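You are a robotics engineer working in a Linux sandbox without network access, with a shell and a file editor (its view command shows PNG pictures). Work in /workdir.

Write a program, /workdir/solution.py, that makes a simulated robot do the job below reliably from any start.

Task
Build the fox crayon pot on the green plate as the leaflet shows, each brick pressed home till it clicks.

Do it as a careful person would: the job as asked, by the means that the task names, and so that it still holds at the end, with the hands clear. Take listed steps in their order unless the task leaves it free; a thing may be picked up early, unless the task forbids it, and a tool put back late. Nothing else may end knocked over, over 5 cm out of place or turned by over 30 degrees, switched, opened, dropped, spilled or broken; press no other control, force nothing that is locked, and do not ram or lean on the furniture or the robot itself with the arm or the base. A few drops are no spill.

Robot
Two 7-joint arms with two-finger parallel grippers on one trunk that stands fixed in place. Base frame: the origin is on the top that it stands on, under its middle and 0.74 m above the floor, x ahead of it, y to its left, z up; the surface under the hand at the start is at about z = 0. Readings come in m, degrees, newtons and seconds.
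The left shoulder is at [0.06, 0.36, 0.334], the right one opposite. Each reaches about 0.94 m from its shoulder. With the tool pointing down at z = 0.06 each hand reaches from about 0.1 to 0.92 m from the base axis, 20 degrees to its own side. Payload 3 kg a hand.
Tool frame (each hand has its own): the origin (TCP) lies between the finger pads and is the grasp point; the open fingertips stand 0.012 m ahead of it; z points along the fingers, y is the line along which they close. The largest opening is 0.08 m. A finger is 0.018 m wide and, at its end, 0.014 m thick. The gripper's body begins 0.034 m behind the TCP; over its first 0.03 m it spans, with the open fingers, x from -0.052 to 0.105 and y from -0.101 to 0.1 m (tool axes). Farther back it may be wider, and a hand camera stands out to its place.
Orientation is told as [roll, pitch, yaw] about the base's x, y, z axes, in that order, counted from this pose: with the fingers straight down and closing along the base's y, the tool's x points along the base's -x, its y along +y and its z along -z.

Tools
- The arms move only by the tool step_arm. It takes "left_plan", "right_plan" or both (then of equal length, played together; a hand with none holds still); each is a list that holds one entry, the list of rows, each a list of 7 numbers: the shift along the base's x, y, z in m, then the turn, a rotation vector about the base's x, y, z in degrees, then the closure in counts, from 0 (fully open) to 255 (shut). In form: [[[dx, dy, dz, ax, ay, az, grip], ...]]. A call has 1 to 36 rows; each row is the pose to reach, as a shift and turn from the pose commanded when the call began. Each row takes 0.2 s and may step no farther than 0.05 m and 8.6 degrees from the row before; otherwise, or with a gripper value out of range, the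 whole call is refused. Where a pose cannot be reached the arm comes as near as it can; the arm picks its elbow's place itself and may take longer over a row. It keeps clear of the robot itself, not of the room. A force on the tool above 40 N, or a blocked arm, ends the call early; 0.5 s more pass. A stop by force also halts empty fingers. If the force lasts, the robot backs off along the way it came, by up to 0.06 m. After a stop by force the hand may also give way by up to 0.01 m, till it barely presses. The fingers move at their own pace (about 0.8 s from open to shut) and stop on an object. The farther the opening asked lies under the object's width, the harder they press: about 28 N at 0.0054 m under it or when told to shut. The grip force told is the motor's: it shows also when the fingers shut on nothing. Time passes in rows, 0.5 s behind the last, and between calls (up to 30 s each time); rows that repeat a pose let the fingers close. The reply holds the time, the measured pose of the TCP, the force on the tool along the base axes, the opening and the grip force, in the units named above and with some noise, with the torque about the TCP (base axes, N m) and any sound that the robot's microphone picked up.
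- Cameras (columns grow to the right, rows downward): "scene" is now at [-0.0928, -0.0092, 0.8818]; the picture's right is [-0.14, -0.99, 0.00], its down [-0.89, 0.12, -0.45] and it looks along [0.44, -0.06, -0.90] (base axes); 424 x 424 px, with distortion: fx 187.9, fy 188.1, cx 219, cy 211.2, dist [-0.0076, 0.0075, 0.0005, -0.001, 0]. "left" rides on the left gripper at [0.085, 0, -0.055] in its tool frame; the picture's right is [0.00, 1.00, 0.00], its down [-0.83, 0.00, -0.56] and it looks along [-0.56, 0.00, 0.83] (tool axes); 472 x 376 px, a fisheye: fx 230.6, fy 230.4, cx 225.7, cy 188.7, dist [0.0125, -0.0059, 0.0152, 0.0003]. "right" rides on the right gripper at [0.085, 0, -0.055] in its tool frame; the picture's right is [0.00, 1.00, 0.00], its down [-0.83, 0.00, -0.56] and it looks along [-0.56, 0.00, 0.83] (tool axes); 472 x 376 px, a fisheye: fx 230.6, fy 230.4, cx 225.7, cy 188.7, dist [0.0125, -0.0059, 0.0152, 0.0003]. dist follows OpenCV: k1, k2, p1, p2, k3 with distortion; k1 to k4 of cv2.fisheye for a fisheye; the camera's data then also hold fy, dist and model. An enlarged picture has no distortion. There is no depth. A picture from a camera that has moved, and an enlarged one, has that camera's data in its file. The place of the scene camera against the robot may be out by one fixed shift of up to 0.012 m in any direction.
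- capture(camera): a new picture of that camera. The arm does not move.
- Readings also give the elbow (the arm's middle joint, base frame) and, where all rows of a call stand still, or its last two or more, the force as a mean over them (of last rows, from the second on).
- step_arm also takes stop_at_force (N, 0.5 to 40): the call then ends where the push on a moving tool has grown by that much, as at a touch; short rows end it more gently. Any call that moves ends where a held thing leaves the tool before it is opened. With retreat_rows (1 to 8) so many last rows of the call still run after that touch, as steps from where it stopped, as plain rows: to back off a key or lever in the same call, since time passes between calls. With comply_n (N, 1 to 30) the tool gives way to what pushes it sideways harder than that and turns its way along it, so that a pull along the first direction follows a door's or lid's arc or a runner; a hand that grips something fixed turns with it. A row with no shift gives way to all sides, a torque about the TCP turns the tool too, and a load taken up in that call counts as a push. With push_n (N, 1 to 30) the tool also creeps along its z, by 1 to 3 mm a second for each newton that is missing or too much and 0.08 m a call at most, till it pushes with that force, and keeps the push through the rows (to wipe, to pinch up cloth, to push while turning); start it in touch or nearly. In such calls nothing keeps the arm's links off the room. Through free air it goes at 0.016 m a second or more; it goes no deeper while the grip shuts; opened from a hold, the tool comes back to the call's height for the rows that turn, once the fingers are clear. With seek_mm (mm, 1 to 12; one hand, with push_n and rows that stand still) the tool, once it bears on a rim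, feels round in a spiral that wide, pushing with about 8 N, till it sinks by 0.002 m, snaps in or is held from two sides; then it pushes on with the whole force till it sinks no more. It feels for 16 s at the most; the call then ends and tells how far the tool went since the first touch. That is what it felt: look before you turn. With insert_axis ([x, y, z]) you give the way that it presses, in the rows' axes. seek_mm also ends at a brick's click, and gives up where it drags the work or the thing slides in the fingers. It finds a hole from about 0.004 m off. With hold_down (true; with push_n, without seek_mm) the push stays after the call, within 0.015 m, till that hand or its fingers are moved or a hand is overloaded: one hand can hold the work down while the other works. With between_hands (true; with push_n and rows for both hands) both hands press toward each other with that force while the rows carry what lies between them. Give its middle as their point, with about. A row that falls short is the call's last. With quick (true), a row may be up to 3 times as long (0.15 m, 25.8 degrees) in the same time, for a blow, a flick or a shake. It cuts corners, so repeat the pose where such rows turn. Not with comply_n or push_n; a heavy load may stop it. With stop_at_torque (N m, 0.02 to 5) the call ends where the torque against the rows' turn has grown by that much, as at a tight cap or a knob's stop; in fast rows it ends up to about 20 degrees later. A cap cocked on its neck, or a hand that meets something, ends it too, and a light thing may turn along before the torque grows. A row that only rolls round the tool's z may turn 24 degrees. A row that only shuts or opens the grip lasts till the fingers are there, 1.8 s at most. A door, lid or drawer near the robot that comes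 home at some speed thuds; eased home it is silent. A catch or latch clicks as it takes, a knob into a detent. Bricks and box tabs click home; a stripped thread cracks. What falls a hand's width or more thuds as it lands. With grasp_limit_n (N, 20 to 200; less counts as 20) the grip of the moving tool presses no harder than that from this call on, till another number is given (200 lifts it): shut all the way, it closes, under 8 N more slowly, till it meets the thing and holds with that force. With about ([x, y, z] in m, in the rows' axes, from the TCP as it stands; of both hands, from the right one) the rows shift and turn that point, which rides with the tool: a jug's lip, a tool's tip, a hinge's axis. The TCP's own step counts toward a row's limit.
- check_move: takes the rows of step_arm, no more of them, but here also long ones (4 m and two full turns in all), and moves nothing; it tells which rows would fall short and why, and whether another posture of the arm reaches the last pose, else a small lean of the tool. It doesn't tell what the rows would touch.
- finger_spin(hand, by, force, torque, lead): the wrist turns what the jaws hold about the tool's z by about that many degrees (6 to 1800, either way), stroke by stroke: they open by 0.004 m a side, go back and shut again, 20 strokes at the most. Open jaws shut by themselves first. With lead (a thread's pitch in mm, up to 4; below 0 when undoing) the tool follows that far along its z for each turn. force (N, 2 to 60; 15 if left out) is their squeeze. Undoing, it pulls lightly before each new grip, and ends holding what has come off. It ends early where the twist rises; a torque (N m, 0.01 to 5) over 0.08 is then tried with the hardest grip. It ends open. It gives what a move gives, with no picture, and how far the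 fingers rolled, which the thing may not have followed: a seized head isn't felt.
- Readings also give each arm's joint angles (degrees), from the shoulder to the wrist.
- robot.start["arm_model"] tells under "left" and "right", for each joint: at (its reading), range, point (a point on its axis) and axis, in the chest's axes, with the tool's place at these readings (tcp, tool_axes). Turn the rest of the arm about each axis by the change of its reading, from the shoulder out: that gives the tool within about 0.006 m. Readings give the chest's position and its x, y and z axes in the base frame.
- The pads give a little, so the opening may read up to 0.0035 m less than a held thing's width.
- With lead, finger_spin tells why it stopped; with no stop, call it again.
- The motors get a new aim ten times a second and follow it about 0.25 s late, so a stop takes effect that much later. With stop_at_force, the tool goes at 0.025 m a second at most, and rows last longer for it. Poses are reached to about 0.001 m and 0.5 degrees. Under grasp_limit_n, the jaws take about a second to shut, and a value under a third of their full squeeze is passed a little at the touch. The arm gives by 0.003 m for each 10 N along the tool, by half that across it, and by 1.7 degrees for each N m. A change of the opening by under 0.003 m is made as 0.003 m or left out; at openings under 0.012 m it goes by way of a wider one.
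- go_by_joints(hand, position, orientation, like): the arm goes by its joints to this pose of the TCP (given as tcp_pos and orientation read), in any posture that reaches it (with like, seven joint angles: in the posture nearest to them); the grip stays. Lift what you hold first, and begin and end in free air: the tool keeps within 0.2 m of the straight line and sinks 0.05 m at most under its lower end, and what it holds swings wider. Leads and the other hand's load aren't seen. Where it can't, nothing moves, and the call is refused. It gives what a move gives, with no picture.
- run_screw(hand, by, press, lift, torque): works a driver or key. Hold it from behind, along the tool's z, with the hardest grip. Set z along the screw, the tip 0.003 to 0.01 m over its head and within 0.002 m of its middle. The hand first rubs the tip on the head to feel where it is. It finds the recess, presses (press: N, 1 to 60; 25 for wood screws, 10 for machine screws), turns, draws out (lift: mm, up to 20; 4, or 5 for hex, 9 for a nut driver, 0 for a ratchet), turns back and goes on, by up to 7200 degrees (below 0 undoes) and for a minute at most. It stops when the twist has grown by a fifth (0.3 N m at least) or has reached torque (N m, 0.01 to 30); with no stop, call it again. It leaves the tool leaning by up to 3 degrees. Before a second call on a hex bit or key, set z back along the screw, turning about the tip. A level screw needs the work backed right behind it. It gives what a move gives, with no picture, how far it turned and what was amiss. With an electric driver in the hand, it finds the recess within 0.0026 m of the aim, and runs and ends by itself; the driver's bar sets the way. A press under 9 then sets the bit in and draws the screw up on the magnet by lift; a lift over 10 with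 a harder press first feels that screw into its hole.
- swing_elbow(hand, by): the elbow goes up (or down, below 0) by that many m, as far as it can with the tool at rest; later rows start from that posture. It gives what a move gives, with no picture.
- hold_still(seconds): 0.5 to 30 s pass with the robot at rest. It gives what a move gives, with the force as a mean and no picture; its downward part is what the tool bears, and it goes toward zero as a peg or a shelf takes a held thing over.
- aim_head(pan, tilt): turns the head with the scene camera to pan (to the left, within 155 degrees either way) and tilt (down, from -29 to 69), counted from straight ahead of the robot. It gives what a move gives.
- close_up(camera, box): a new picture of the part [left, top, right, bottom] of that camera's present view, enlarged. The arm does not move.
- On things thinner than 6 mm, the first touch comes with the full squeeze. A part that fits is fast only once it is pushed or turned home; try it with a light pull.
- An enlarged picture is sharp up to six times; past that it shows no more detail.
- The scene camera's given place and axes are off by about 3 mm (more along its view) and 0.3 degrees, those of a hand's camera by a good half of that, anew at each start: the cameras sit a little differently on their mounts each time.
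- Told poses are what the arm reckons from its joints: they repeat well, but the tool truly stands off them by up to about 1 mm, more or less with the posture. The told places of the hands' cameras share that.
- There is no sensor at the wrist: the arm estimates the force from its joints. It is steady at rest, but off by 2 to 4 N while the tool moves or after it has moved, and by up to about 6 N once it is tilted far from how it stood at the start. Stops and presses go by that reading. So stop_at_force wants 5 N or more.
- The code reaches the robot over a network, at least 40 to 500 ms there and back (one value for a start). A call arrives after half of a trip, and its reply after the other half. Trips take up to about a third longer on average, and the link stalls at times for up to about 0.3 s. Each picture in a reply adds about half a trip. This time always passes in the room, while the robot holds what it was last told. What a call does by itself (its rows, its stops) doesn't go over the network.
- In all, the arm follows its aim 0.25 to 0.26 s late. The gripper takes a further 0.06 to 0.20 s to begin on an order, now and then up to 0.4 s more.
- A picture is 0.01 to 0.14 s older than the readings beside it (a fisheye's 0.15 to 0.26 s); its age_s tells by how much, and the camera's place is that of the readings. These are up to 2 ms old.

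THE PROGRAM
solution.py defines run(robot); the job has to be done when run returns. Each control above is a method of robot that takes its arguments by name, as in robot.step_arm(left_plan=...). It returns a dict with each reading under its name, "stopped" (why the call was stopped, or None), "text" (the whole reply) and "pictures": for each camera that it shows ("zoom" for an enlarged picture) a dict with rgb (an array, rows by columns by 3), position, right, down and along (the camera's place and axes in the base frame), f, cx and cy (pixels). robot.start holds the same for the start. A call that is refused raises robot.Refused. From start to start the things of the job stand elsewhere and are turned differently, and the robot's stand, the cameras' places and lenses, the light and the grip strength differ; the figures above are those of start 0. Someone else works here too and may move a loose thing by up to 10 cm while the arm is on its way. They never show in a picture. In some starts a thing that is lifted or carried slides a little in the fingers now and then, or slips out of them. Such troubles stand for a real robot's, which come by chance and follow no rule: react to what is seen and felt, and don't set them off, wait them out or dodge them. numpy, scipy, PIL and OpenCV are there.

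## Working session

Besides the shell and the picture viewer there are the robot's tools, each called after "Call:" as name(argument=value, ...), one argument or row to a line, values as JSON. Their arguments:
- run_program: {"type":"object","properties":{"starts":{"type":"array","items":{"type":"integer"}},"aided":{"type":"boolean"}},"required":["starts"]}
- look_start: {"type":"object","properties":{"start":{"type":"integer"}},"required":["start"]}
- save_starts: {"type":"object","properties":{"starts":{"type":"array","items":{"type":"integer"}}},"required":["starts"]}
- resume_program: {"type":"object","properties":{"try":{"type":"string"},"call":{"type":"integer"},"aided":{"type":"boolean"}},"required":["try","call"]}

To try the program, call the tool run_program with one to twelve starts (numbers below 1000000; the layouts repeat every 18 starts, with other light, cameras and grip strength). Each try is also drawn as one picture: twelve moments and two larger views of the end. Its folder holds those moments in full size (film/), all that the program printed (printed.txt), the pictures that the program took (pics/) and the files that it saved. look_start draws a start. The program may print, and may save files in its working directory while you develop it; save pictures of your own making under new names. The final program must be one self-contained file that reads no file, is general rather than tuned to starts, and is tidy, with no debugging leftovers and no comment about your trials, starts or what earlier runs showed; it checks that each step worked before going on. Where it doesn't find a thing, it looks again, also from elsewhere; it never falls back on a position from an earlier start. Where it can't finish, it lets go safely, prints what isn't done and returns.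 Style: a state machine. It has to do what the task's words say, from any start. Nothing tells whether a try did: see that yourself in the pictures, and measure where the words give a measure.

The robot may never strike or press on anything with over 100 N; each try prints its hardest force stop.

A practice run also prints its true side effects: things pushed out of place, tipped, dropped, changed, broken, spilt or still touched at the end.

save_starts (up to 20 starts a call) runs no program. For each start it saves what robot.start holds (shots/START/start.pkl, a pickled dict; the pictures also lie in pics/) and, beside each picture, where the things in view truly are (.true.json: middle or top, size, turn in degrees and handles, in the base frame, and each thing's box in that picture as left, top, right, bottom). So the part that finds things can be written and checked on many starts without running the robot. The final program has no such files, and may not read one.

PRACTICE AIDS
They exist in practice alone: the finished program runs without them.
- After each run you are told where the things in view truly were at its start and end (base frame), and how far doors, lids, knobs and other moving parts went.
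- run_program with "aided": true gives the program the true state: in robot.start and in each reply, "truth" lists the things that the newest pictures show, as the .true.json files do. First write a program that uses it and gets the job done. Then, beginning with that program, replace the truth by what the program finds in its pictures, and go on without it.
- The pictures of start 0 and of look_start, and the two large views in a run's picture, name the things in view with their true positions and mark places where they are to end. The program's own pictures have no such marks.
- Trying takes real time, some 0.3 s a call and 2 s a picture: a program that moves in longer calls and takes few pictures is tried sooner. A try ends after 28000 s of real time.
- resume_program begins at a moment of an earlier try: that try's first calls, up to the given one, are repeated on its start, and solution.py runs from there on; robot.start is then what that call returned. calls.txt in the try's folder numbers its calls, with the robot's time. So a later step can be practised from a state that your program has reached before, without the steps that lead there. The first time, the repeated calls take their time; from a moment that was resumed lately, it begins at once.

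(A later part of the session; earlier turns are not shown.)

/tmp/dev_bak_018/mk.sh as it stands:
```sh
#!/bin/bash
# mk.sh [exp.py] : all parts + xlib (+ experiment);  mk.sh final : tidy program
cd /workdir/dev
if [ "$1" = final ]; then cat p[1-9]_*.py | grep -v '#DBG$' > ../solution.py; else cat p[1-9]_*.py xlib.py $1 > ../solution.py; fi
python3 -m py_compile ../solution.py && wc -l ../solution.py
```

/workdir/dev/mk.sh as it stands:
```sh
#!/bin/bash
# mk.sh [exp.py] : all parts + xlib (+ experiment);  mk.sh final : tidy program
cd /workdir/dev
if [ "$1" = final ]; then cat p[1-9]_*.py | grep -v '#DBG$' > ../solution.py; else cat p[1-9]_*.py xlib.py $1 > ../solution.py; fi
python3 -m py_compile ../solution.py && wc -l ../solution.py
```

```bash
cd /workdir/dev; sed -n 1,340p p6_job.py
```

```text
# ---------------------------------------------------------------- the job

CARRYING_PACE = 0.024


class Trouble(Exception):
    """The job cannot go on; the text says why."""


class Job:
    """The state machine: each state is a method that returns the next one, or None at the end."""

    def __init__(self, robot):
        readings = dict(robot.start)
        self.arms = [Arm(robot, side, readings) for side in ("left", "right")]
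        self.scene = Scene()
        self.tries = Counter()
        self.fresh = []
        self.plan = self.held = self.seat = None
        self.barred = []
        self.lost = None

    # ---- moving and looking

    def attempt(self, what, most):
        """Counts a try at something for the present brick and tells how many went before."""
        self.tries[self.scene.count, what] += 1
        if self.tries[self.scene.count, what] > most:
            raise Trouble(f"{what} did not work in {most} tries")
        return self.tries[self.scene.count, what] - 1

    def rise(self, height, pace=0.04):
        """Takes the hand straight up. An arm wound up too far for that levels the hand, or changes its posture."""
        arm, scene = self.arm, self.scene
        if arm.move(*scene.climb(arm, arm.aim, height), pace=pace) or arm.readings["stopped"]:
            return not arm.readings["stopped"]
        level = scene.aloft(arm, tool_pose(arm.aim[:3, 3], tool_yaw(arm.aim)), max(height, 0.24))
        log("   WOUND UP", arm.reading("joint angles"))  #DBG
        return arm.reaches(level) and arm.move(level, pace=pace) or arm.move_by_joints(level)

    def go(self, target, height=None, pace=0.04):
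        """Takes the hand across at this height, or else well over the work, to the target; False if it cannot."""
        arm, scene = self.arm, self.scene
        height = height or max(scene.top + 0.03, 0.1)
        route = scene.route(arm, target, height)
        if route is None and self.rise(max(height, 0.2), pace) and arm.straighten():
            route = scene.route(arm, target, height)
        return route is not None and arm.move(*route, pace=pace)

    def go_high(self, target):
        """Takes the hand to a pose well up in the air, or as near to it as there is room, and rests the arm there."""
        arm, height = self.arm, target[2, 3]
        return self.go(self.scene.aloft(arm, target, height), min(height, 0.24)) and arm.straighten()

    def park(self):
        """Takes the hand out of the other's way, but no farther out than the mats reach."""
        arm, middle = self.arm, self.scene.middle_y
        y = 0.4 * arm.sign if middle is None else np.clip(middle + 0.53 * arm.sign, -0.55, 0.55)
        rest = tool_pose((0.38, y, 0.4), 0)
        if not (self.rise(0.26) and arm.move_by_joints(rest) or self.go_high(rest) or arm.move_by_joints(rest)):
            raise Trouble(f"the {arm.side} arm cannot get out of the way")

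    def use(self, arm):
        if arm is not self.arm:
            self.park()
            self.arm = arm

    def look_down_on(self, place, height, radius, toward=None):
        """A picture from about straight above a place, by the other arm if it lies close to that one's base."""
        for arm in self.arms:
            if arm.bearing(place)[0] < 0.3 and self.held is None:
                self.use(arm)
        reach, heading = self.arm.bearing(place)
        ahead = np.interp(reach, (0.2, 0.36, 0.6, 0.8), (0.07, 0.03, 0.03, -0.06))
        for more in (0, 0.04 * np.sign(0.5 - reach)):
            spot = apply(pose((*place[:2], height), heading), (ahead + more, 0, 0))
            if self.go_high(tool_pose(spot, heading, np.interp(reach, (0.2, 0.36), (35, 0)))):
                break
        return self.arm.look_at(place if toward is None else toward, radius)

    def find_work(self, view):
        """Finds the plate, with what stands on it, anywhere in the picture."""
        scene = self.scene
        wanted = -90 if scene.work is None else yaw_of(scene.work)
        roughs = [pose(rough[:3, 3], wanted + wrap(yaw_of(rough) - wanted, 90) + quarter)
                  for rough in find_plate(view) for quarter in ((0, 90, 180, 270) if scene.count else (0,))]
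        fits = [locate_work(view, scene.shape, rough, 0.024, (-5, -2.5, 0, 2.5, 5), enough=0) for rough in roughs]
        if not fits:
            return False
        frame, score = locate_work(view, scene.shape, max(fits, key=lambda pair: pair[1])[0], 0.004)
        log("find_work", ps(frame), [round(f[1], 2) for f in fits]); save("work", view, [(scene.shape, frame)])  #DBG
        if score > 0.5:
            scene.put_work(frame)
        return score > 0.5

    def note_bricks(self, view, centre, reach):
        """Brings the loose bricks round a place up to date from a picture; returns those that it shows."""
        scene = self.scene
        shadow = cv2.convexHull(view.project(apply(scene.work, scene.shape.body_edges[:, :3])).astype(np.float32))

        def open_to_view(points):
            pixels = view.project(points)
            clear = np.array([cv2.pointPolygonTest(shadow, tuple(pixel), False) < 0 for pixel in pixels], bool)
            clear &= ~behind_solids(points, view.eye, view.screens)
            return clear & view.inside(pixels, 8) & scene.on_table(points)

        def near(brick):
            return np.abs(brick.middle[:2] - centre[:2]).max() < reach

        found = [brick for brick in find_bricks(view, open_to_view) if near(brick)]
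        if scene.over_plate(centre, reach):
            view.screens += scene.shape.solids_at(scene.work)
        for known in [brick for brick in scene.bricks if near(brick)]:
            same = next((brick for brick in found if overlap(brick, known)), None)
            same = same or fit_brick(view, known.kind, known.frame)
            if same.kind == known.kind and same.score > 0.55:
                same.shares += known.shares
                found.append(same)
            if same in found or open_to_view(apply(known.frame, known.shape.studs)).all():
                scene.bricks.remove(known)
        found = best_apart(found)
        scene.bricks = best_apart(scene.bricks + found)
        return [brick for brick in found if brick in scene.bricks]

    def close_view(self, place):
        """A close picture of a place with what is known there marked off, and the solids of that."""
        view = self.arm.look_at(place, 0.07)
        things = self.scene.things(place, 0.07)
        for thing in things:
            discount(view, *thing)
        solids = [planes for shape, frame in things for planes in shape.solids_at(frame)]
        view.screens += solids
        return view, solids

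    def suspects(self, view, colour, kind, anyhow):
        """(brick, eye that saw it) wherever such a brick seems to lie on any of its faces, or else anyhow."""
        scene = self.scene
        centre = view.on_plane(view.size / 2, BRICK_H)
        if scene.over_plate(centre, 0.05):
            frame, score = locate_work(view, scene.shape, scene.work, 0.012, (-4, 0, 4), enough=0.6)
            scene.work = frame if score > 0.55 else scene.work
        for thing in scene.things(centre, 0.2):
            discount(view, *thing)
        dump("odd", view, scene, colour, kind)  #DBG
        patches, crowds = (list(spots[scene.on_table(spots) & ~behind_solids(spots, view.eye, self.arm.solids())
                                      & (np.linalg.norm(spots - view.eye, axis=1) < 0.42)])
                           for spots in odd_spots(view, colour, scene.all_bricks()))
        spots = patches[:1] + crowds[:1] + patches[1:3] + crowds[1:2]
        spots = [spot for index, spot in enumerate(spots)
                 if all(np.linalg.norm(spot - other) > 0.012 for other in spots[:index])]
        save("odd", view, [], np.reshape(spots, (-1, 3)))  #DBG
        found = []
        for tilted, spot in product((False, True)[:1 + anyhow], spots):
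            view, solids = self.close_view(spot)
            highest = scene.top + 0.001 if scene.over_plate(spot, 0.04) else 0
            grounds = [MAT_H / 2, *np.arange(PLATE_H + STUD_H, highest, BRICK_H)]
            turns = Rotation.random(6000 // len(grounds)).as_matrix() if tilted else resting_turns(kind)
            bricks = fit_fallen(view, colour, kind, spot, grounds, turns, solids)
            found += [(brick, view.eye) for brick in bricks]
            save("fallen", view, [(b.shape, b.frame) for b in bricks[:1]]); dump("fallen", view, scene, colour, kind, spot)  #DBG
            if any(brick.score > 0.75 for brick in bricks):
                break
        return sorted(found, key=lambda pair: -pair[0].score)[:6]

    def confirmed(self, suspects):
        """The suspects that a picture from the hand's present place, elsewhere, bears out."""
        for brick, eye in suspects:
            if np.linalg.norm(eye - (self.arm.pose @ self.arm.camera)[:3, 3]) > 0.04:
                view, solids = self.close_view(brick.middle)
                if confirm(brick, eye, view) and rests(brick.shape, brick.frame, solids):
                    yield brick
                save("confirm", view, [(brick.shape, brick.frame)]); dump("confirm", view, self.scene, brick.colour, brick.kind, brick.middle)  #DBG

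    def way_to_free_spot(self):
        """Poses that take the held brick to a free spot, if possible one that it can be built from, or None."""
        arm, scene, brick, grip = self.arm, self.scene, self.plan.brick, np.linalg.inv(self.held)
        height = max(scene.top + 0.012, 0.042) + (0.04 if tilt_of(brick.frame) > 16 else grip[2, 3])
        spots = list(islice(scene.free_spots(arm, brick, grip, self.plan.hold.width), 60))
        handy = (spot for spot in spots
                 if scene.suits(brick) and scene.can_build_from(self.arms, brick, spot @ self.held))
        for spot in chain(handy, spots):
            route = scene.route(arm, moved(spot, APPROACH * UP), height, spot)
            if route:
                return route + [spot]
        return None

    def holding(self):
        return abs(self.arm.opening - (self.plan.hold.width - 0.001)) < 0.003

    def measure(self, guess, held, radius=0.052):
        """Finds the brick near a guess, and the work, in one picture: its pose or None, and whether the work showed."""
        scene, shape = self.scene, SHAPES[self.scene.slot.kind]
        target = apply(scene.work, scene.slot.frame[:3, 3])
        middle = apply(guess, BRICK_H / 2 * UP)
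        view = self.arm.look_at((middle + target) / 2, radius + 0.35 * np.linalg.norm(middle - target))
        hand = view.screens
        view.screens = hand + scene.shape.solids_at(scene.work)
        frame, score = locate(view, shape, guess, 0.003, enough=0.8)
        if score < 0.7 and held:
            across = self.arm.pose[:3, 1]
            slid = [locate(view, shape, moved(guess, -drop * UP, turn * across), 0.008, slack=LOOSE, enough=0)
                    for drop, turn in product((0, 0.004), (0, -8, 8, -18, 18))]
            frame, _ = max(slid + [(frame, score)], key=lambda pair: pair[1])
            frame, score = locate(view, shape, frame, 0.002, slack=LOOSE)
        view.screens = hand + shape.solids_at(frame) + [
            moved_planes(frame, box_planes(stud - [0.004, 0.004, 0], stud + 0.004)) for stud in shape.studs]
        work, work_score = locate_work(view, scene.shape, scene.work, 0.005)
        log("   measure %.2f %.2f" % (score, work_score), "rel", ps(np.linalg.inv(work @ self.seat) @ frame), "held", ps(np.linalg.inv(self.arm.pose @ pose(turn=TOOL_DOWN)) @ frame), "work", ps(work))  #DBG
        save("m%02d" % scene.count, view, [(scene.shape, work), (shape, frame)])  #DBG
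        if work_score > 0.55:
            scene.work = work
        if score > 0.6 and held:
            self.held = np.linalg.inv(self.arm.pose) @ frame
        return frame if score > 0.6 else None, work_score > 0.55

    def offset(self, frame):
        """How far a brick is off its seat: sideways, upward (both m) and in angle (degrees)."""
        error = np.linalg.inv(self.scene.work @ self.seat) @ frame
        return np.hypot(*error[:2, 3]), error[2, 3], np.linalg.norm(turn_between(pose(), error))

    def on_studs(self, frame):
        sideways, upward, angle = self.offset(frame)
        return sideways < 0.0015 and upward < STUD_H - 0.0004 and angle < 3.5

    def over_seat(self, lift, aside=False):
        """The tool's pose that holds the brick so far over its seat."""
        shift = lift * UP + (side_step(self.scene.count) if aside else 0)
        return self.scene.work @ pose(shift) @ self.seat @ np.linalg.inv(self.held)

    def hover(self):
        return self.over_seat(max(self.scene.top + 0.01, 0.042) - self.seat[2, 3], aside=True)

    def clicked(self):
        """Whether the brick has clicked, and nothing has popped off since."""
        return self.arm.snaps[-1:] == ["click"]

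    def push_home(self, home):
        """Presses down past the tool's pose at which the brick is home, harder if need be, and eases off again."""
        for depth in (0.0065, 0.0095):
            depths = (0.2 * depth, 0.5 * depth, 0.8 * depth, depth, depth, depth, 0.0042, 0.002, 0.002)
            way_in = self.arm.path(self.arm.aim, [home], 0.004)[:-1]
            self.arm.step(way_in + [moved(home, -each * UP) for each in depths])
            if self.clicked():
                return

    def let_go(self, gap):
        """Opens the fingers a little and draws them straight up."""
        self.arm.set_fingers(min(self.plan.hold.width + 2 * gap, FULL_OPENING))
        self.held = None
        self.arm.move(moved(self.arm.aim, 0.03 * UP), pace=0.01)

    # ---- states: getting to know the table

    def start(self):
        for arm in self.arms:
            self.arm = arm
            arm.move(raised(arm.aim, 0.33))
            self.park()
        return self.find_plate_and_leaflet

    def find_plate_and_leaflet(self):
        scene = self.scene
        for y in (0.05, -0.1, 0.2):
            self.use(self.arms[int(y < 0)])
            self.go_high(tool_pose((0.38, y, 0.3), 0))
            roughs = find_plate(self.arm.look_at(np.array([0.34, y, 0]), 0.26))
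            if roughs and self.find_work(self.arm.look_at(np.mean(roughs, 0)[:3, 3], 0.12)):
                break
        else:
            raise Trouble("the green plate was not found")
        scene.middle_y = scene.work[1, 3]
        for x in (0.38, 0.33, 0.43):
            self.go_high(tool_pose((x, scene.work[1, 3], 0.34), 0))
            view = self.arm.look_at(scene.work[:3, 3] + [0.14, 0, 0], 0.36)
            scene.leaflet = find_leaflet(view, scene.work)
            if scene.leaflet:
                log("leaflet", ps(scene.leaflet.frame), scene.leaflet.half_width); save("leaflet", view, [], scene.leaflet.skin[:120])  #DBG
                return self.calibrate
        raise Trouble("the leaflet was not found")

    def calibrate(self):
        """Seen from different sides the plate must stay put and lie on the table: that tells how each camera sits."""
        scene = self.scene
        for arm in self.arms:
            self.use(arm)
            rates, places = [], []
            for yaw in (0, -150 * arm.sign):
                tool = tool_pose((*scene.work[:2, 3], 0.11), yaw) @ pose((-0.02, 0, 0))
                self.go_high(tool)
                view = arm.look_at(scene.work[:3, 3], 0.085)
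                frame, score = locate_work(view, scene.shape, scene.work, 0.007, (-2, 0, 2), 0.85)
                log("calibrate", arm.side, ps(frame), score)  #DBG
                if score < 0.6:
                    self.attempt("looking at the plate", 4)
                    return self.find_plate_and_leaflet
                rates.append(np.c_[arm.pose[:3, :3], np.eye(3)[:, :2]])
                places.append(frame[:3, 3])
            solution = np.linalg.lstsq(np.vstack(rates), np.concatenate(places), rcond=None)[0]
            if np.abs(solution[:3]).max() < 0.006:
                arm.mount_error += solution[:3]
                scene.work = pose((*solution[3:], 0), yaw_of(frame))
            log("mount", np.round(solution * 1000, 2))  #DBG
        return self.survey

    def survey(self):
        """Goes over the whole table for the loose bricks, from a little elsewhere each time."""
        scene = self.scene
        again = self.attempt("finding the brick", 3)
        suspects = []
        for side in (-0.14, -0.42, 0.14, 0.42):
            y = scene.middle_y + side + (0, 0.07, -0.07)[again]
            self.use(self.arms[int(side < 0)])
            self.go_high(tool_pose((0.36, y, 0.3 - 0.03 * again), 0, 20))
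            for x, shift in product((0.16, 0.3, 0.44), (-0.07, 0.07)):
                centre = np.array([x, y + shift, BRICK_H])
                view = self.arm.look_at(centre, 0.118)
                self.note_bricks(view, centre, 0.078)
                if again and scene.lacks(scene.slot.colour, scene.slot.kind):
                    suspects += self.suspects(view, scene.slot.colour, scene.slot.kind, anyhow=False)
        log("survey", sorted(Counter(b.colour + b.kind for b in scene.bricks).items()))  #DBG
        for b in scene.bricks: log("   ", b.colour, b.kind, ps(b.frame), "%.2f" % b.score, np.round(b.shares, 2).tolist())  #DBG
        if suspects and scene.lacks(scene.slot.colour, scene.slot.kind):
            self.lost = max((brick for brick, _ in suspects), key=lambda brick: brick.score)
            return self.seek
        return self.choose

    # ---- states: fetching a brick

    def choose(self):
        """Picks the brick to fetch: one that can go straight on, else one to regrip elsewhere, else one in the way."""
        scene = self.scene
        if scene.count == len(MODEL):
            return self.finish
        astray = [brick for brick in scene.bricks if scene.over_plate(brick.middle, 0.02)]
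        wanted = astray or [brick for brick in scene.bricks if scene.suits(brick)]
        if not wanted:
            return self.survey
```

```bash
cd /workdir/dev; sed -n 340,645p p6_job.py; cat b9.py; cat xlib.py
```

```text
            return self.survey
        places = np.array([brick.middle for brick in wanted])
        in_the_way = [brick for brick in scene.bricks if brick not in wanted
                      and np.linalg.norm(places - brick.middle, axis=1).min() < 0.11]

        def surcharge(arm, brick):
            from_wanted = np.linalg.norm(places - brick.middle, axis=1).min()
            return 0.5 * (arm is not self.arm) + 0.5 * (brick not in self.fresh) + 40 * from_wanted

        for bricks, builds in ((list(filter(scene.suits, wanted)), True), (wanted, False), (in_the_way, False)):
            for _, plan in zip(range(60), scene.plans(self.arms, bricks, builds, surcharge)):
                if any(map(plan.is_like, self.barred)):
                    continue
                self.plan = plan
                if plan.brick not in self.fresh:
                    return self.inspect
                self.use(plan.arm)
                if scene.route(plan.arm, moved(plan.tool, APPROACH * UP), 0.1, plan.tool):
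                    return self.grasp
                self.barred.append(plan)
        self.barred = []
        return self.survey

    def inspect(self):
        """Looks at the chosen brick and its neighbours, as they may have been moved."""
        self.attempt("looking at the brick", 30)
        brick = self.plan.brick
        if all(arm.bearing(brick.middle)[0] >= 0.3 for arm in self.arms):
            self.use(self.plan.arm)
        view = self.look_down_on(brick.middle, 0.16, 0.115)
        if self.scene.plate_has_moved(view) and not self.tries[self.scene.count, "finding the plate"]:
            log("   PLATE MOVED"); save("green", view, [])  #DBG
            return self.look_for_work
        self.fresh += self.note_bricks(view, brick.middle, 0.075)
        if brick in self.scene.bricks:
            self.scene.bricks.remove(brick)
        self.lost = brick
        log("inspect", [(b.colour, b.kind, ps(b.frame), round(b.score, 2)) for b in self.fresh if overlap(b, brick)]); save("i%02d" % self.scene.count, view, [(b.shape, b.frame) for b in self.scene.bricks])  #DBG
        return self.choose if any(overlap(brick, other) for other in self.fresh) else self.seek

    def seek(self):
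        """Looks for a brick that has gone from its place or from the fingers, round about there, till it is found."""
        scene, lost = self.scene, self.lost
        again = self.attempt("finding a lost brick", 10)
        place = lost.middle * [1, 1, 0] + BRICK_H * UP
        suspects = []
        for shift in 0.09 * np.array([(0, 0, 0), (0, 1, 0), (-1, 0, 0), (0, -1, 0), (1, 0, 0), (0, 0, 0)]):
            if not scene.lacks(lost.colour, lost.kind):
                break
            shift = rotation(45 * again * UP) @ shift
            view = self.look_down_on(place + shift, 0.22, 0.15, toward=place + shift / 2)
            save("lost", view, [])  #DBG
            self.note_bricks(view, place + shift / 2, 0.115)
            if scene.lacks(lost.colour, lost.kind):
                scene.bricks += sorted(self.confirmed(suspects), key=lambda brick: -brick.score)[:1]
                if not scene.lacks(lost.colour, lost.kind): log("FOUND", lost.colour, lost.kind, ps(scene.bricks[-1].frame), "tilt %.0f" % tilt_of(scene.bricks[-1].frame))  #DBG
            if scene.lacks(lost.colour, lost.kind):
                suspects = self.suspects(view, lost.colour, lost.kind, anyhow=True)
        for brick, turn in product(filter(scene.suits, scene.bricks), SYMMETRY[scene.slot.kind]):
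            self.seat = scene.slot.frame @ pose(yaw=turn)
            sideways, upward, angle = self.offset(brick.frame)
            if sideways < 0.0015 and upward < STUD_H + 0.003 and angle < 4:
                scene.bricks.remove(brick)
                self.plan.brick = brick
                self.look_down_on(brick.middle, scene.top + 0.05, 0.1)
                return self.verify
        return self.choose

    def grasp(self):
        self.attempt("gripping the brick", 14)
        arm, plan, brick = self.arm, self.plan, self.plan.brick
        self.fresh = []
        log("grasp", arm.side, "builds" if plan.builds else "MOVES", brick.colour, brick.kind, "hold", ps(plan.hold.tool @ pose(turn=TOOL_DOWN)), "w %.1f open %.1f" % (plan.hold.width * 1e3, plan.opening * 1e3), "stretch %.3f wind %.0f" % (arm.stretch(plan.tool), arm.winding(plan.tool)))  #DBG
        arm.aim_fingers(plan.opening)
        if not self.go(moved(plan.tool, APPROACH * UP)):
            self.barred.append(plan)
            return self.choose
        if (arm.pose @ arm.camera)[2, 3] > brick.middle[2] + 0.06:
            view = arm.look_at(brick.middle, 0.05)
            view.screens += [planes for shape, frame in self.scene.things(brick.middle, 0.07)
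                             if frame is not brick.frame for planes in shape.solids_at(frame)]
            frame, score = locate(view, brick.shape, brick.frame, 0.004, (-4, 0, 4), LOOSE)
            log("   close", ps(frame), "%.2f" % score, np.round((frame - brick.frame)[:3, 3] * 1000, 1)); save("g%02d" % self.scene.count, view, [(brick.shape, frame)])  #DBG
            if score < 0.6:
                return self.choose
            brick.frame = frame
            brick.shares.append(colour_shares(view, brick.shape, frame))
            if plan.builds and not self.scene.suits(brick):
                return self.choose
        if tilt_of(brick.frame) < 2.5:
            brick.frame = pose(brick.frame[:3, 3], yaw_of(brick.frame))
        above = moved(plan.tool, (APPROACH - 0.006) * UP)
        if arm.reaches(plan.tool) and arm.move(above, plan.tool, pace=0.01, stop_at_force=12):
            arm.set_fingers(0)
            if self.holding():
                self.held = np.linalg.inv(plan.hold.tool)
                self.scene.bricks.remove(brick)
                if tilt_of(brick.frame) == 0 and brick.frame[2, 3] < MAT_H + 0.003:
                    self.scene.flat_spots.append(np.array([*brick.frame[:2, 3], MAT_H]))
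                return self.carry if plan.builds else self.set_down
            arm.set_fingers(plan.opening)
        self.barred.append(plan)
        arm.move(raised(arm.aim, plan.tool[2, 3] + APPROACH), pace=0.02)
        return self.choose

    def set_down(self):
        """Puts the held brick down upright in the open, to be taken again from there."""
        arm, scene, brick = self.arm, self.scene, self.plan.brick
        way = self.way_to_free_spot() or self.rise(0.2, CARRYING_PACE) and arm.straighten() and self.way_to_free_spot()
        if not self.holding():
            return self.slipped
        if not way:
            raise Trouble("there is no free place to put a brick down")
        *route, spot = way
        log("set_down", ps(spot @ self.held))  #DBG
        if arm.move(*route, pace=CARRYING_PACE):
            arm.move(spot, pace=0.01, stop_at_force=10)
        if not self.holding():
            return self.slipped
        if arm.pose[2, 3] > spot[2, 3] + 0.012:
            self.attempt("putting the brick down", 6)
            scene.flat_spots = []
            return self.set_down
        brick.frame = arm.pose @ self.held
        self.let_go(0.006)
        if tilt_of(brick.frame) > 16:
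            self.lost = brick
            return self.seek
        scene.bricks.append(brick)
        return self.choose

    def slipped(self):
        """The brick has left the fingers: the hand rises, and it is sought from there."""
        self.lost = self.plan.brick
        self.lost.frame = self.arm.pose @ self.held
        log("LOST", ps(self.lost.frame))  #DBG
        self.held = None
        self.arm.move(moved(self.arm.aim, 0.03 * UP))
        self.arm.set_fingers(FULL_OPENING)
        return self.seek

    # ---- states: building

    def carry(self):
        """Takes the brick to just over the work, and sees there how it sits in the fingers and where the work is."""
        arm, scene = self.arm, self.scene
        self.attempt("carrying the brick to the plate", 20)
        way = scene.seating(arm, np.linalg.inv(self.held), self.plan.hold.width, 0.0003)
        if way is None:
            return self.set_down
        self.seat = way[1]
        hover = self.hover()
        arrived = self.go(hover, hover[2, 3], CARRYING_PACE)
        if not self.holding():
            return self.slipped
        if not arrived:
            self.barred.append(self.plan)
            return self.set_down
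        frame, work_shows = self.measure(arm.pose @ self.held, held=True, radius=0.052 if scene.count else 0.1)
        if not work_shows:
            return self.look_for_work
        if frame is None:
            return self.set_down
        way = scene.seating(arm, np.linalg.inv(self.held), self.plan.hold.width, 0.0003)
        return self.enter if way is not None and np.allclose(way[1], self.seat) else self.carry

    def look_for_work(self):
        """The plate is not where it was: it is sought from higher up."""
        self.attempt("finding the plate", 6)
        place = self.scene.work[:3, 3]
        for shift in ((0, 0, 0), (0, 0.06, 0), (-0.05, -0.06, 0)):
            roughs = find_plate(self.look_down_on(place + shift, 0.28, 0.22))
            if roughs and self.find_work(self.look_down_on(np.mean(roughs, 0)[:3, 3], 0.26, 0.13)):
                return self.carry if self.held is not None else self.choose
        raise Trouble("the plate was not found again")

    def enter(self):
        """Lowers the brick to just over its studs, aims anew and sets it on them."""
        arm = self.arm
        self.attempt("setting the brick on its studs", 16)
        arm.snaps.clear()
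        low = self.over_seat(STUD_H + 0.0035, aside=True)
        if not arm.move(raised(low, arm.aim[2, 3] - 0.003), low, pace=0.005, stop_at_force=12) or not self.holding():
            return self.back_off
        frame, work_shows = self.measure(arm.pose @ self.held, held=True)
        if frame is None or not work_shows or self.offset(frame)[0] > 0.004 or self.offset(frame)[2] > 4:
            return self.back_off
        arm.step([self.over_seat(lift) for lift in (0.0075, 0.0075, 0.0052, 0.0029, 0.0005, 0.0005, 0.0005)])
        if self.clicked():
            return self.press
        if not self.holding():
            return self.back_off
        frame, work_shows = self.measure(arm.pose @ self.held, held=True)
        return self.press if frame is not None and work_shows and self.on_studs(frame) else self.back_off

    def back_off(self):
        """Lifts the brick off the work. Should the work come along, the brick sits on its studs after all."""
        arm, scene = self.arm, self.scene
        log("   BACK OFF")  #DBG
        if not self.holding():
            return self.slipped
        low, work = arm.pose, scene.work
        arm.move(moved(low, 0.008 * UP), pace=0.003)
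        scene.work = moved(work, 0.004 * UP)
        frame, work_shows = self.measure(arm.pose @ self.held, held=True)
        hangs = frame is not None and work_shows and self.offset(frame)[1] < STUD_H + 0.001
        astray = hangs and self.offset(frame)[0] > PITCH / 2
        scene.work = work
        if hangs:
            arm.move(low, pace=0.003)
            if astray:
                self.let_go(RELEASE_GAP)
                raise Trouble("a brick has caught on the wrong studs")
            self.measure(arm.pose @ self.held, held=True)
            return self.press
        arm.move(raised(arm.aim, self.hover()[2, 3]), pace=0.01)
        return self.carry if self.holding() else self.slipped

    def press(self):
        """Presses the brick home while it is held, if the fingers have room for that, and lets it go."""
        arm = self.arm
        way = self.scene.seating(arm, np.linalg.inv(self.held), self.plan.hold.width, 0.0003)
        if way is not None and way[2] and not self.clicked():
            self.push_home(self.over_seat(0))
        self.let_go(RELEASE_GAP)
        return self.verify

    def verify(self):
        """The brick must have clicked and lie flush on its seat. One that rides on the studs is taken anew."""
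        scene = self.scene
        clicked = self.clicked()
        frame, work_shows = self.measure(scene.work @ self.seat @ pose((0 if clicked else ENTERED) * UP), held=False)
        if frame is None or not work_shows:
            log("   UNSEEN")  #DBG
            if not clicked:
                self.lost = self.plan.brick
                self.lost.frame = scene.work @ self.seat
                return self.seek
        else:
            sideways, upward, angle = self.offset(frame)
            if sideways > 0.002 or upward > STUD_H - 0.0005 and not clicked:
                self.plan.brick.frame = frame
                scene.bricks.append(self.plan.brick)
                return self.choose
            flush = upward < 0.0008 and angle < 2
            if not flush or not (clicked or self.tries[scene.count, "pressing the brick home"] > 1):
                return self.tamp
        log("DONE", scene.slot.name, "clicked" if clicked else "SILENT", self.arm.readings["clock"])  #DBG
        scene.count += 1
        self.barred = []
        self.arm.snaps.clear()
        return self.choose

    def tamp(self):
        """Presses the brick home with the shut fingertips on its studs."""
        arm, scene = self.arm, self.scene
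        self.attempt("pressing the brick home", 5)
        seat = scene.work @ self.seat
        spot = apply(seat, self.plan.brick.shape.studs.mean(0) * [0.5, 1, 1] + (STUD_H + FINGERTIP) * UP)
        home = tool_pose(spot, tool_yaw(arm.aim))
        arm.aim_fingers(0)
        arm.move(raised(home, arm.aim[2, 3] + 0.004))
        arm.move(moved(home, (ENTERED + 0.003) * UP), pace=0.01)
        arm.snaps.clear()
        self.push_home(home)
        arm.move(moved(home, 0.012 * UP), pace=0.01)
        arm.aim_fingers(0.05)
        arm.move(moved(home, 0.02 * UP))
        return self.verify

    # ---- states: ending

    def finish(self):
        scene = self.scene
        view = self.look_down_on(scene.work[:3, 3] + 0.04 * UP, 0.22, 0.11)
        frame, score = locate_work(view, scene.shape, scene.work, 0.006)
        log("finish", ps(frame), score); save("finish", view, [(scene.shape, frame)])  #DBG
        self.park()
        print("The fox crayon pot is built." if score > 0.55 else "All bricks are on, but the pot does not look right.")

    def give_up(self):
        """Puts what is held down in the open, or failing that where the hand is, and takes the hands clear."""
        arm = self.arm
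        if self.held is not None:
            with suppress(Trouble):
                self.set_down()
        if self.held is not None and self.holding():
            gap = self.plan.brick.shape.lowest(arm.aim @ self.held)
            arm.move(moved(arm.aim, -gap * UP), pace=0.01, stop_at_force=8)
            self.let_go(0.006)
        self.park()


def run(robot):
    job = Job(robot)
    state, errors = job.start, 0
    while state:
        log(">", state.__name__, "%.0fs" % (time.time() - T0))  #DBG
        try:
            state, errors = state(), 0
        except Exception as error:
            import traceback; log("ERROR", traceback.format_exc())  #DBG
            errors += 1
            if isinstance(error, Trouble) or errors > 2:
                print(f"Stopped: {error}. Not done: {job.scene.left_to_do()}.")
                state, errors = None if state == job.give_up else job.give_up, 0
from t import *
import pickle,re
from collections import Counter
M=load(1,2,3,4,5); M['log']=lambda *a:None; M['ps']=lambda T: ps(M,T); M['st']=lambda *a:None
globals().update({k:v for k,v in M.items() if k not in('ps','log')})
class R: pass
robot=R(); robot.start=pickle.load(open(sorted(glob.glob('/workdir/shots/*/start.pkl'))[0],'rb'))
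arms=[Arm(robot,s,dict(robot.start)) for s in ('left','right')]
def scene_of(f):
    d=pickle.load(open(f,'rb')); s=Scene(); s.work=d['work']; s.count=d['count']; s.bricks=[Brick(*b) for b in d['bricks']]; s.leaflet=Leaflet(*d['leaflet']); s.middle_y=d['middle']; return s,d
def frame_of(x,y,z,yaw,tx,ty,sign=1):
    zx,zy=np.sin(np.radians([tx,ty])); Z=np.array([zx,zy,sign*np.sqrt(max(0,1-zx*zx-zy*zy))])
    h=np.array([np.cos(np.radians(yaw)),np.sin(np.radians(yaw)),0]); n=np.cross(UP,h); X=unit(np.cross(n,Z)); X*=np.sign(X@h)
    return pose(np.array([x,y,z])/1000,turn=np.c_[X,np.cross(Z,X),Z])
def why(s,b):
    c=Counter(); pts=s.obstacles(b.middle,[b])
    for a in arms:
        for h in holds(b):
            T=b.frame@h.tool
            r='strain' if strain(a,T)==np.inf else 'wrist' if not s.wrist_is_clear(a,T) else 'head' if headroom(T,h.width+.006,min(b.shape.lowest(b.frame),.008))<0 else 'room' if not s.pick_opening(b,h,pts) else 'ok'
            c[a.side,r]+=1
    return dict(c)
if __name__=='__main__':
  for f,kind,fr in (('024_start21/387_confirm.pkl','round',(222.9,265.4,14,-63.4,64.0,25.9)),('024_start5/374_confirm.pkl','square',(371.0,-59.4,48.6,-154.1,36.1,-4.8))):
    s,d=scene_of('/workdir/runs/'+f); b=Brick(kind,frame_of(*fr),0.8,[np.eye(5)[0]]); s.bricks.append(b)
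    t=time.time(); print(why(s,b),time.time()-t)
import time
LOG=open('log.txt','w'); T0=time.time(); NPIC=[0]; ELB={'left':0.4,'right':0.4}
def log(*a): print(*a,file=LOG,flush=True)
def ps(T): return '(%.2f %.2f %.2f) y%.2f t(%.2f %.2f)'%(*(T[:3,3]*1000),yaw_of(T),np.degrees(np.arcsin(T[0,2])),np.degrees(np.arcsin(T[1,2])))
def st(a,r):
    miss=np.linalg.norm(a.pose[:3,3]-a.aim[:3,3])*1000
    f=a.reading('force'); e=a.reading('elbow')[1]*a.sign
    if e>ELB[a.side]+0.02: ELB[a.side]=e; log('      elbow',a.side,a.reading('elbow'),a.reading('tcp_pos'))
    if r['stopped'] or r.get('heard') or miss>2.5 or np.linalg.norm(f)>7:
        log('      ',r['clock'],a.side,a.reading('tcp_pos'),'miss %.1f'%miss,'F',f,'w',a.opening,r.get('heard') or '',(r['stopped'] or '')[:150],a.reading('joint angles') if miss>5 else '')
def save(name,view,items,pts=None,s=1.5):
    im=cv2.resize(np.clip(view.rgb[:,:,::-1]*1.2,0,255).astype(np.uint8),None,fx=s,fy=s,interpolation=cv2.INTER_CUBIC)
    P=[apply(T,seen_edges(view,shape,T,5000)[0][:,:3]) for shape,T in items]+([pts] if pts is not None else [])
    for k,q in enumerate(P):
        for p in view.project(q):
            cv2.circle(im,tuple(np.rint(((p+0.5)*s-0.5)*16).astype(int).tolist()),10,(255,0,255) if k!=1 else (255,255,0),-1,cv2.LINE_AA,4)
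    NPIC[0]+=1; cv2.imwrite('%03d_%s.jpg'%(NPIC[0],name),im); log('      pic %03d'%NPIC[0]) if 0 else None
def dump(name,view,scene,*more):
    import pickle
    pic=dict(rgb=view.rgb,position=view.eye,right=view.axes[0],down=view.axes[1],along=view.axes[2],f=view.f,cx=view.centre[0],cy=view.centre[1])
    NPIC[0]+=1
    pickle.dump(dict(pic=pic,screens=view.screens,work=scene.work,count=scene.count,bricks=[(b.kind,b.frame,b.score,b.shares) for b in scene.bricks],leaflet=(scene.leaflet.frame,scene.leaflet.half_width),middle=scene.middle_y,more=more),open('%03d_%s.pkl'%(NPIC[0],name),'wb'))
```

```bash
cd /workdir/dev; ./mk.sh; ls ../runs/032_start10 ../runs/032_start11; cat ../runs/032_start10/printed.txt; tail -40 ../runs/032_start10/calls.txt | cut -c1-220; cat b13.py
```

```text
2059 ../solution.py
../runs/032_start10:
calls.txt
film
film.png
pics
printed.txt
solution.py

../runs/032_start11:
calls.txt
film
film.png
pics
printed.txt
solution.py
Stopped: finding the brick did not work in 3 tries. Not done: step 3: white square brick at studs (6, 3), and the 17 bricks after it.
212 296.0 s check_move
213 298.9 s step_arm
214 300.9 s go_by_joints
215 301.1 s close_up
216 302.9 s close_up
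217 304.8 s close_up
218 307.1 s close_up
219 307.6 s close_up
220 308.5 s close_up
221 308.9 s check_move
222 311.4 s step_arm
223 313.1 s go_by_joints
224 313.2 s close_up
225 313.6 s close_up
226 315.1 s close_up
227 315.5 s close_up
228 317.6 s close_up
229 318.0 s close_up
230 319.8 s step_arm
231 321.2 s go_by_joints
232 321.3 s check_move
233 325.0 s step_arm
234 327.4 s go_by_joints
235 327.6 s close_up
236 329.1 s close_up
237 330.6 s close_up
238 331.4 s close_up
239 334.6 s close_up
240 334.9 s close_up
241 336.5 s check_move
242 339.0 s step_arm
243 340.4 s go_by_joints
244 340.6 s close_up
245 344.0 s close_up
246 345.8 s close_up
247 349.6 s close_up
248 351.0 s close_up
249 354.2 s close_up
250 356.1 s step_arm
251 357.8 s go_by_joints
from b9 import *
seed=int(sys.argv[1]); 
def layout(rng):
    s=Scene(); y=rng.uniform(-0.19,0.19); s.work=pose((rng.uniform(0.27,0.41),y,0),rng.uniform(-135,-45)); s.middle_y=y
    s.leaflet=Leaflet(pose((rng.uniform(0.515,0.54),y+rng.uniform(-.02,.02),0),rng.uniform(-5,5)),0.232)
    for slot in sorted(MODEL,key=lambda q:q.kind!='long'):
        while True:
            p=np.array([rng.uniform(0.2,0.475),y+rng.choice([-1,1])*rng.uniform(0.15,0.42),0.005])
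            if rng.random()<0.05: p[0]=rng.uniform(0.1,0.2)
            sh=np.zeros(5); sh[COLOURS.index(slot.colour)]=1
            b=Brick(slot.kind,pose(p,rng.uniform(0,360)),0.9,[sh]); E=apply(b.frame,b.shape.body_edges[::3,:3])[:,:2]
            if min(a.bearing(p)[0] for a in arms)>0.148 and all(np.linalg.norm(E[:,None]-apply(o.frame,o.shape.body_edges[::3,:3])[:,:2],axis=2).min()>0.008 and np.linalg.norm(o.middle-b.middle)>0.045 for o in s.bricks): break
        assert b.colour==slot.colour
        s.bricks.append(b)
    return s
def choose(s,arm):
    wanted=[b for b in s.bricks if s.suits(b)]; places=np.array([b.middle for b in wanted])
    way=[b for b in s.bricks if b not in wanted and np.linalg.norm(places-b.middle,axis=1).min()<0.11]
    sur=lambda a,b:0.5*(a is not arm)+40*np.linalg.norm(places-b.middle,axis=1).min()
    for bricks,builds in ((wanted,True),(wanted,False),(way,False)):
        for pl in s.plans(arms,bricks,builds,sur): return pl
for it in range(seed,seed+int(sys.argv[2])):
    rng=np.random.default_rng(it); s=layout(rng); arm=arms[0]; moves=[]; t=time.time(); res='ok'
    while s.count<20 and res=='ok':
        pl=choose(s,arm)
        if pl is None: res='NO PLAN %s at %s'%(s.slot.name,[np.round(b.middle[:2],3).tolist() for b in s.bricks if s.suits(b)]); print([(round(yaw_of(b.frame)),why(s,b),sorted(round(1000*np.linalg.norm(o.middle-b.middle)) for o in s.bricks)[1:3]) for b in s.bricks if s.suits(b)]); break
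        arm=pl.arm; b=pl.brick; arm.aim=pl.tool; s.bricks.remove(b); s.flat_spots.append(np.r_[b.frame[:2,3],MAT_H])
        if pl.builds:
            if s.seating(arm,pl.hold.tool,pl.hold.width,0.0003) is None: moves.append('seat%d'%s.count); pl.builds=False
            else: s.count+=1; continue
        moves.append('%d%s'%(s.count,'' if s.suits(b) else 'w'))
        spots=list(islice(s.free_spots(arm,b,pl.hold.tool,pl.hold.width),60)); held=np.linalg.inv(pl.hold.tool)
        spot=next(chain((q for q in spots if s.suits(b) and s.can_build_from(arms,b,q@held)),spots),None)
        if spot is None: res='NO SPOT %s'%s.slot.name; break
        F=spot@held; b.frame=pose((*F[:2,3],0.005),yaw_of(F)); s.bricks.append(b)
        if sum(m.rstrip('w')==str(s.count) for m in moves)>6: res='LOOP '+s.slot.name
    print(it,res,ps(M,s.work)[:32],' '.join(moves),'%.0fs'%(time.time()-t),flush=True)
```

Call:
run_program(
  starts=[10,11,17],
)

```text
start 10: the program ran to its end; ended at 340 s after 241 calls; force stops 0; side effects: none; picture: runs/033_start10/film.png
truly, at the start (base frame, m): green base plate middle [0.354, -0.029, 0.005], turned -12.0 degrees; white two-by-four brick middle [0.417, -0.172, 0.018], turned 8.0 degrees; white two-by-two brick middle [0.406, -0.228, 0.018], turned -128.0 degrees; white two-by-two brick middle [0.089, -0.246, 0.012], turned 127.0 degrees; orange two-by-two brick middle [0.344, -0.286, 0.018], turned 105.0 degrees; orange two-by-four brick middle [0.273, -0.184, 0.018], turned -160.0 degrees; orange two-by-four brick middle [0.362, 0.129, 0.018], turned -19.0 degrees; orange two-by-four brick middle [0.261, -0.415, 0.018], turned -101.0 degrees; orange two-by-four brick middle [0.178, 0.198, 0.018], turned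 46.0 degrees; orange two-by-four brick middle [0.414, 0.228, 0.018], turned 53.0 degrees; orange two-by-four brick middle [0.267, -0.308, 0.018], turned -90.0 degrees; black round brick middle [0.254, 0.187, 0.018], turned 4.0 degrees; orange two-by-two brick middle [0.268, 0.251, 0.018], turned -91.0 degrees; orange two-by-four brick middle [0.294, 0.323, 0.018], turned -84.0 degrees; orange two-by-four brick middle [0.33, 0.202, 0.018], turned 93.0 degrees; orange two-by-two brick middle [0.196, -0.33, 0.018], turned -116.0 degrees
truly, at the end (base frame, m): green base plate middle [0.356, -0.028, 0.005], turned -13.0 degrees; white two-by-four brick middle [0.325, -0.021, 0.018], turned 167.0 degrees; white two-by-two brick middle [0.347, 0.006, 0.018], turned -103.0 degrees; white two-by-two brick middle [0.089, -0.246, 0.012], turned 127.0 degrees; orange two-by-two brick middle [0.344, -0.286, 0.018], turned 105.0 degrees; orange two-by-four brick middle [0.273, -0.184, 0.018], turned -160.0 degrees; orange two-by-four brick middle [0.362, 0.129, 0.018], turned -19.0 degrees; orange two-by-four brick middle [0.261, -0.415, 0.018], turned -101.0 degrees; orange two-by-four brick middle [0.178, 0.198, 0.018], turned 46.0 degrees; orange two-by-four brick middle [0.414, 0.228, 0.018], turned 53.0 degrees; orange two-by-four brick middle [0.267, -0.308, 0.018], turned -90.0 degrees; black round brick middle [0.254, 0.187, 0.018], turned 4.0 degrees; orange two-by-two brick middle [0.268, 0.251, 0.018], turned -91.0 degrees; orange two-by-four brick middle [0.294, 0.323, 0.018], turned -84.0 degrees; orange two-by-four brick middle [0.33, 0.202, 0.018], turned 93.0 degrees; orange two-by-two brick middle [0.196, -0.33, 0.018], turned -116.0 degrees
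Stopped: finding the brick did not work in 3 tries. Not done: step 3: white square brick at studs (6, 3), and the 17 bricks after it.

start 11: the program ran to its end; ended at 1027 s after 660 calls; force stops 0; side effects: none; picture: runs/033_start11/film.png
truly, at the start (base frame, m): green base plate middle [0.282, -0.02, 0.005], turned 169.0 degrees; white two-by-four brick middle [0.326, -0.394, 0.018], turned 75.0 degrees; white two-by-two brick middle [0.318, -0.304, 0.018], turned 99.0 degrees; white two-by-two brick middle [0.203, -0.212, 0.015], turned -90.0 degrees; orange two-by-two brick middle [0.443, -0.179, 0.018], turned 107.0 degrees; orange two-by-four brick middle [0.388, -0.398, 0.018], turned 79.0 degrees; orange two-by-four brick middle [0.438, 0.259, 0.018], turned 67.0 degrees; orange two-by-four brick middle [0.473, -0.336, 0.018], turned 147.0 degrees; orange two-by-four brick middle [0.263, 0.275, 0.018], turned 89.0 degrees; orange two-by-four brick middle [0.222, 0.172, 0.018], turned 156.0 degrees; orange two-by-four brick middle [0.448, -0.252, 0.018], turned -158.0 degrees; black round brick middle [0.214, 0.282, 0.015], turned -174.0 degrees; orange two-by-two brick middle [0.379, 0.127, 0.018], turned 36.0 degrees; orange two-by-four brick middle [0.331, 0.356, 0.018], turned -11.0 degrees; orange two-by-four brick middle [0.458, 0.162, 0.018], turned 167.0 degrees; orange two-by-two brick middle [0.359, -0.182, 0.018], turned 81.0 degrees
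truly, at the end (base frame, m): green base plate middle [0.292, -0.024, 0.005], turned 168.0 degrees; white two-by-four brick middle [0.261, -0.018, 0.018], turned 168.0 degrees; white two-by-two brick middle [0.283, 0.01, 0.018], turned 78.0 degrees; white two-by-two brick middle [0.27, -0.052, 0.018], turned -102.0 degrees; orange two-by-two brick middle [0.276, -0.021, 0.057], turned 78.0 degrees; orange two-by-four brick middle [0.28, -0.006, 0.037], turned 78.0 degrees; orange two-by-four brick middle [0.342, -0.019, 0.018], turned 78.0 degrees; orange two-by-four brick middle [0.33, 0.0, 0.037], turned -12.0 degrees; orange two-by-four brick middle [0.342, -0.019, 0.057], turned 78.0 degrees; orange two-by-four brick middle [0.336, -0.05, 0.037], turned 78.0 degrees; orange two-by-four brick middle [0.285, -0.056, 0.037], turned -12.0 degrees; black round brick middle [0.245, -0.015, 0.037], turned 168.0 degrees; orange two-by-two brick middle [0.314, 0.003, 0.057], turned 78.0 degrees; orange two-by-four brick middle [0.317, -0.062, 0.057], turned 168.0 degrees; orange two-by-four brick middle [0.317, -0.062, 0.018], turned -12.0 degrees; orange two-by-two brick middle [0.314, 0.004, 0.018], turned 168.0 degrees
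The fox crayon pot is built.

start 17: the program ran to its end; ended at 909 s after 621 calls; force stops 1, the hardest at 49 N; side effects: none; picture: runs/033_start17/film.png
truly, at the start (base frame, m): green base plate middle [0.273, 0.177, 0.005], turned -164.0 degrees; white two-by-four brick middle [0.319, -0.013, 0.018], turned 89.0 degrees; white two-by-two brick middle [0.226, -0.13, 0.018], turned -34.0 degrees; white two-by-two brick middle [0.225, -0.063, 0.018], turned -78.0 degrees; orange two-by-two brick middle [0.466, -0.02, 0.018], turned -90.0 degrees; orange two-by-four brick middle [0.384, 0.0, 0.018], turned 149.0 degrees; orange two-by-four brick middle [0.318, 0.374, 0.018], turned -91.0 degrees; orange two-by-four brick middle [0.462, -0.106, 0.018], turned 117.0 degrees; orange two-by-four brick middle [0.206, 0.492, 0.016], turned -177.0 degrees; orange two-by-four brick middle [0.237, 0.402, 0.018], turned -68.0 degrees; orange two-by-four brick middle [0.341, -0.109, 0.018], turned 125.0 degrees; black round brick middle [0.343, 0.493, 0.018], turned -175.0 degrees; orange two-by-two brick middle [0.471, 0.423, 0.018], turned -1.0 degrees; orange two-by-four brick middle [0.44, 0.549, 0.018], turned -60.0 degrees; orange two-by-four brick middle [0.38, 0.403, 0.018], turned 93.0 degrees; orange two-by-two brick middle [0.338, -0.194, 0.018], turned -163.0 degrees
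truly, at the end (base frame, m): green base plate middle [0.286, 0.187, 0.005], turned -164.0 degrees; white two-by-four brick middle [0.255, 0.178, 0.018], turned -164.0 degrees; white two-by-two brick middle [0.28, 0.151, 0.018], turned 16.0 degrees; orange two-by-two brick middle [0.293, 0.222, 0.018], turned 106.0 degrees; orange two-by-four brick middle [0.326, 0.165, 0.018], turned -164.0 degrees; orange two-by-four brick middle [0.337, 0.185, 0.037], turned -74.0 degrees; orange two-by-four brick middle [0.295, 0.156, 0.037], turned -164.0 degrees; orange two-by-four brick middle [0.328, 0.215, 0.057], turned 106.0 degrees; orange two-by-four brick middle [0.326, 0.165, 0.057], turned -164.0 degrees; orange two-by-four brick middle [0.328, 0.215, 0.018], turned 106.0 degrees; black round brick middle [0.24, 0.173, 0.037], turned 16.0 degrees; orange two-by-two brick middle [0.271, 0.182, 0.057], turned -74.0 degrees; orange two-by-four brick middle [0.266, 0.198, 0.037], turned -74.0 degrees; orange two-by-four brick middle [0.308, 0.226, 0.037], turned -164.0 degrees; orange two-by-two brick middle [0.293, 0.222, 0.057], turned -74.0 degrees; blue round brick middle [0.262, 0.213, 0.057], turned 106.0 degrees
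The fox crayon pot is built.
```

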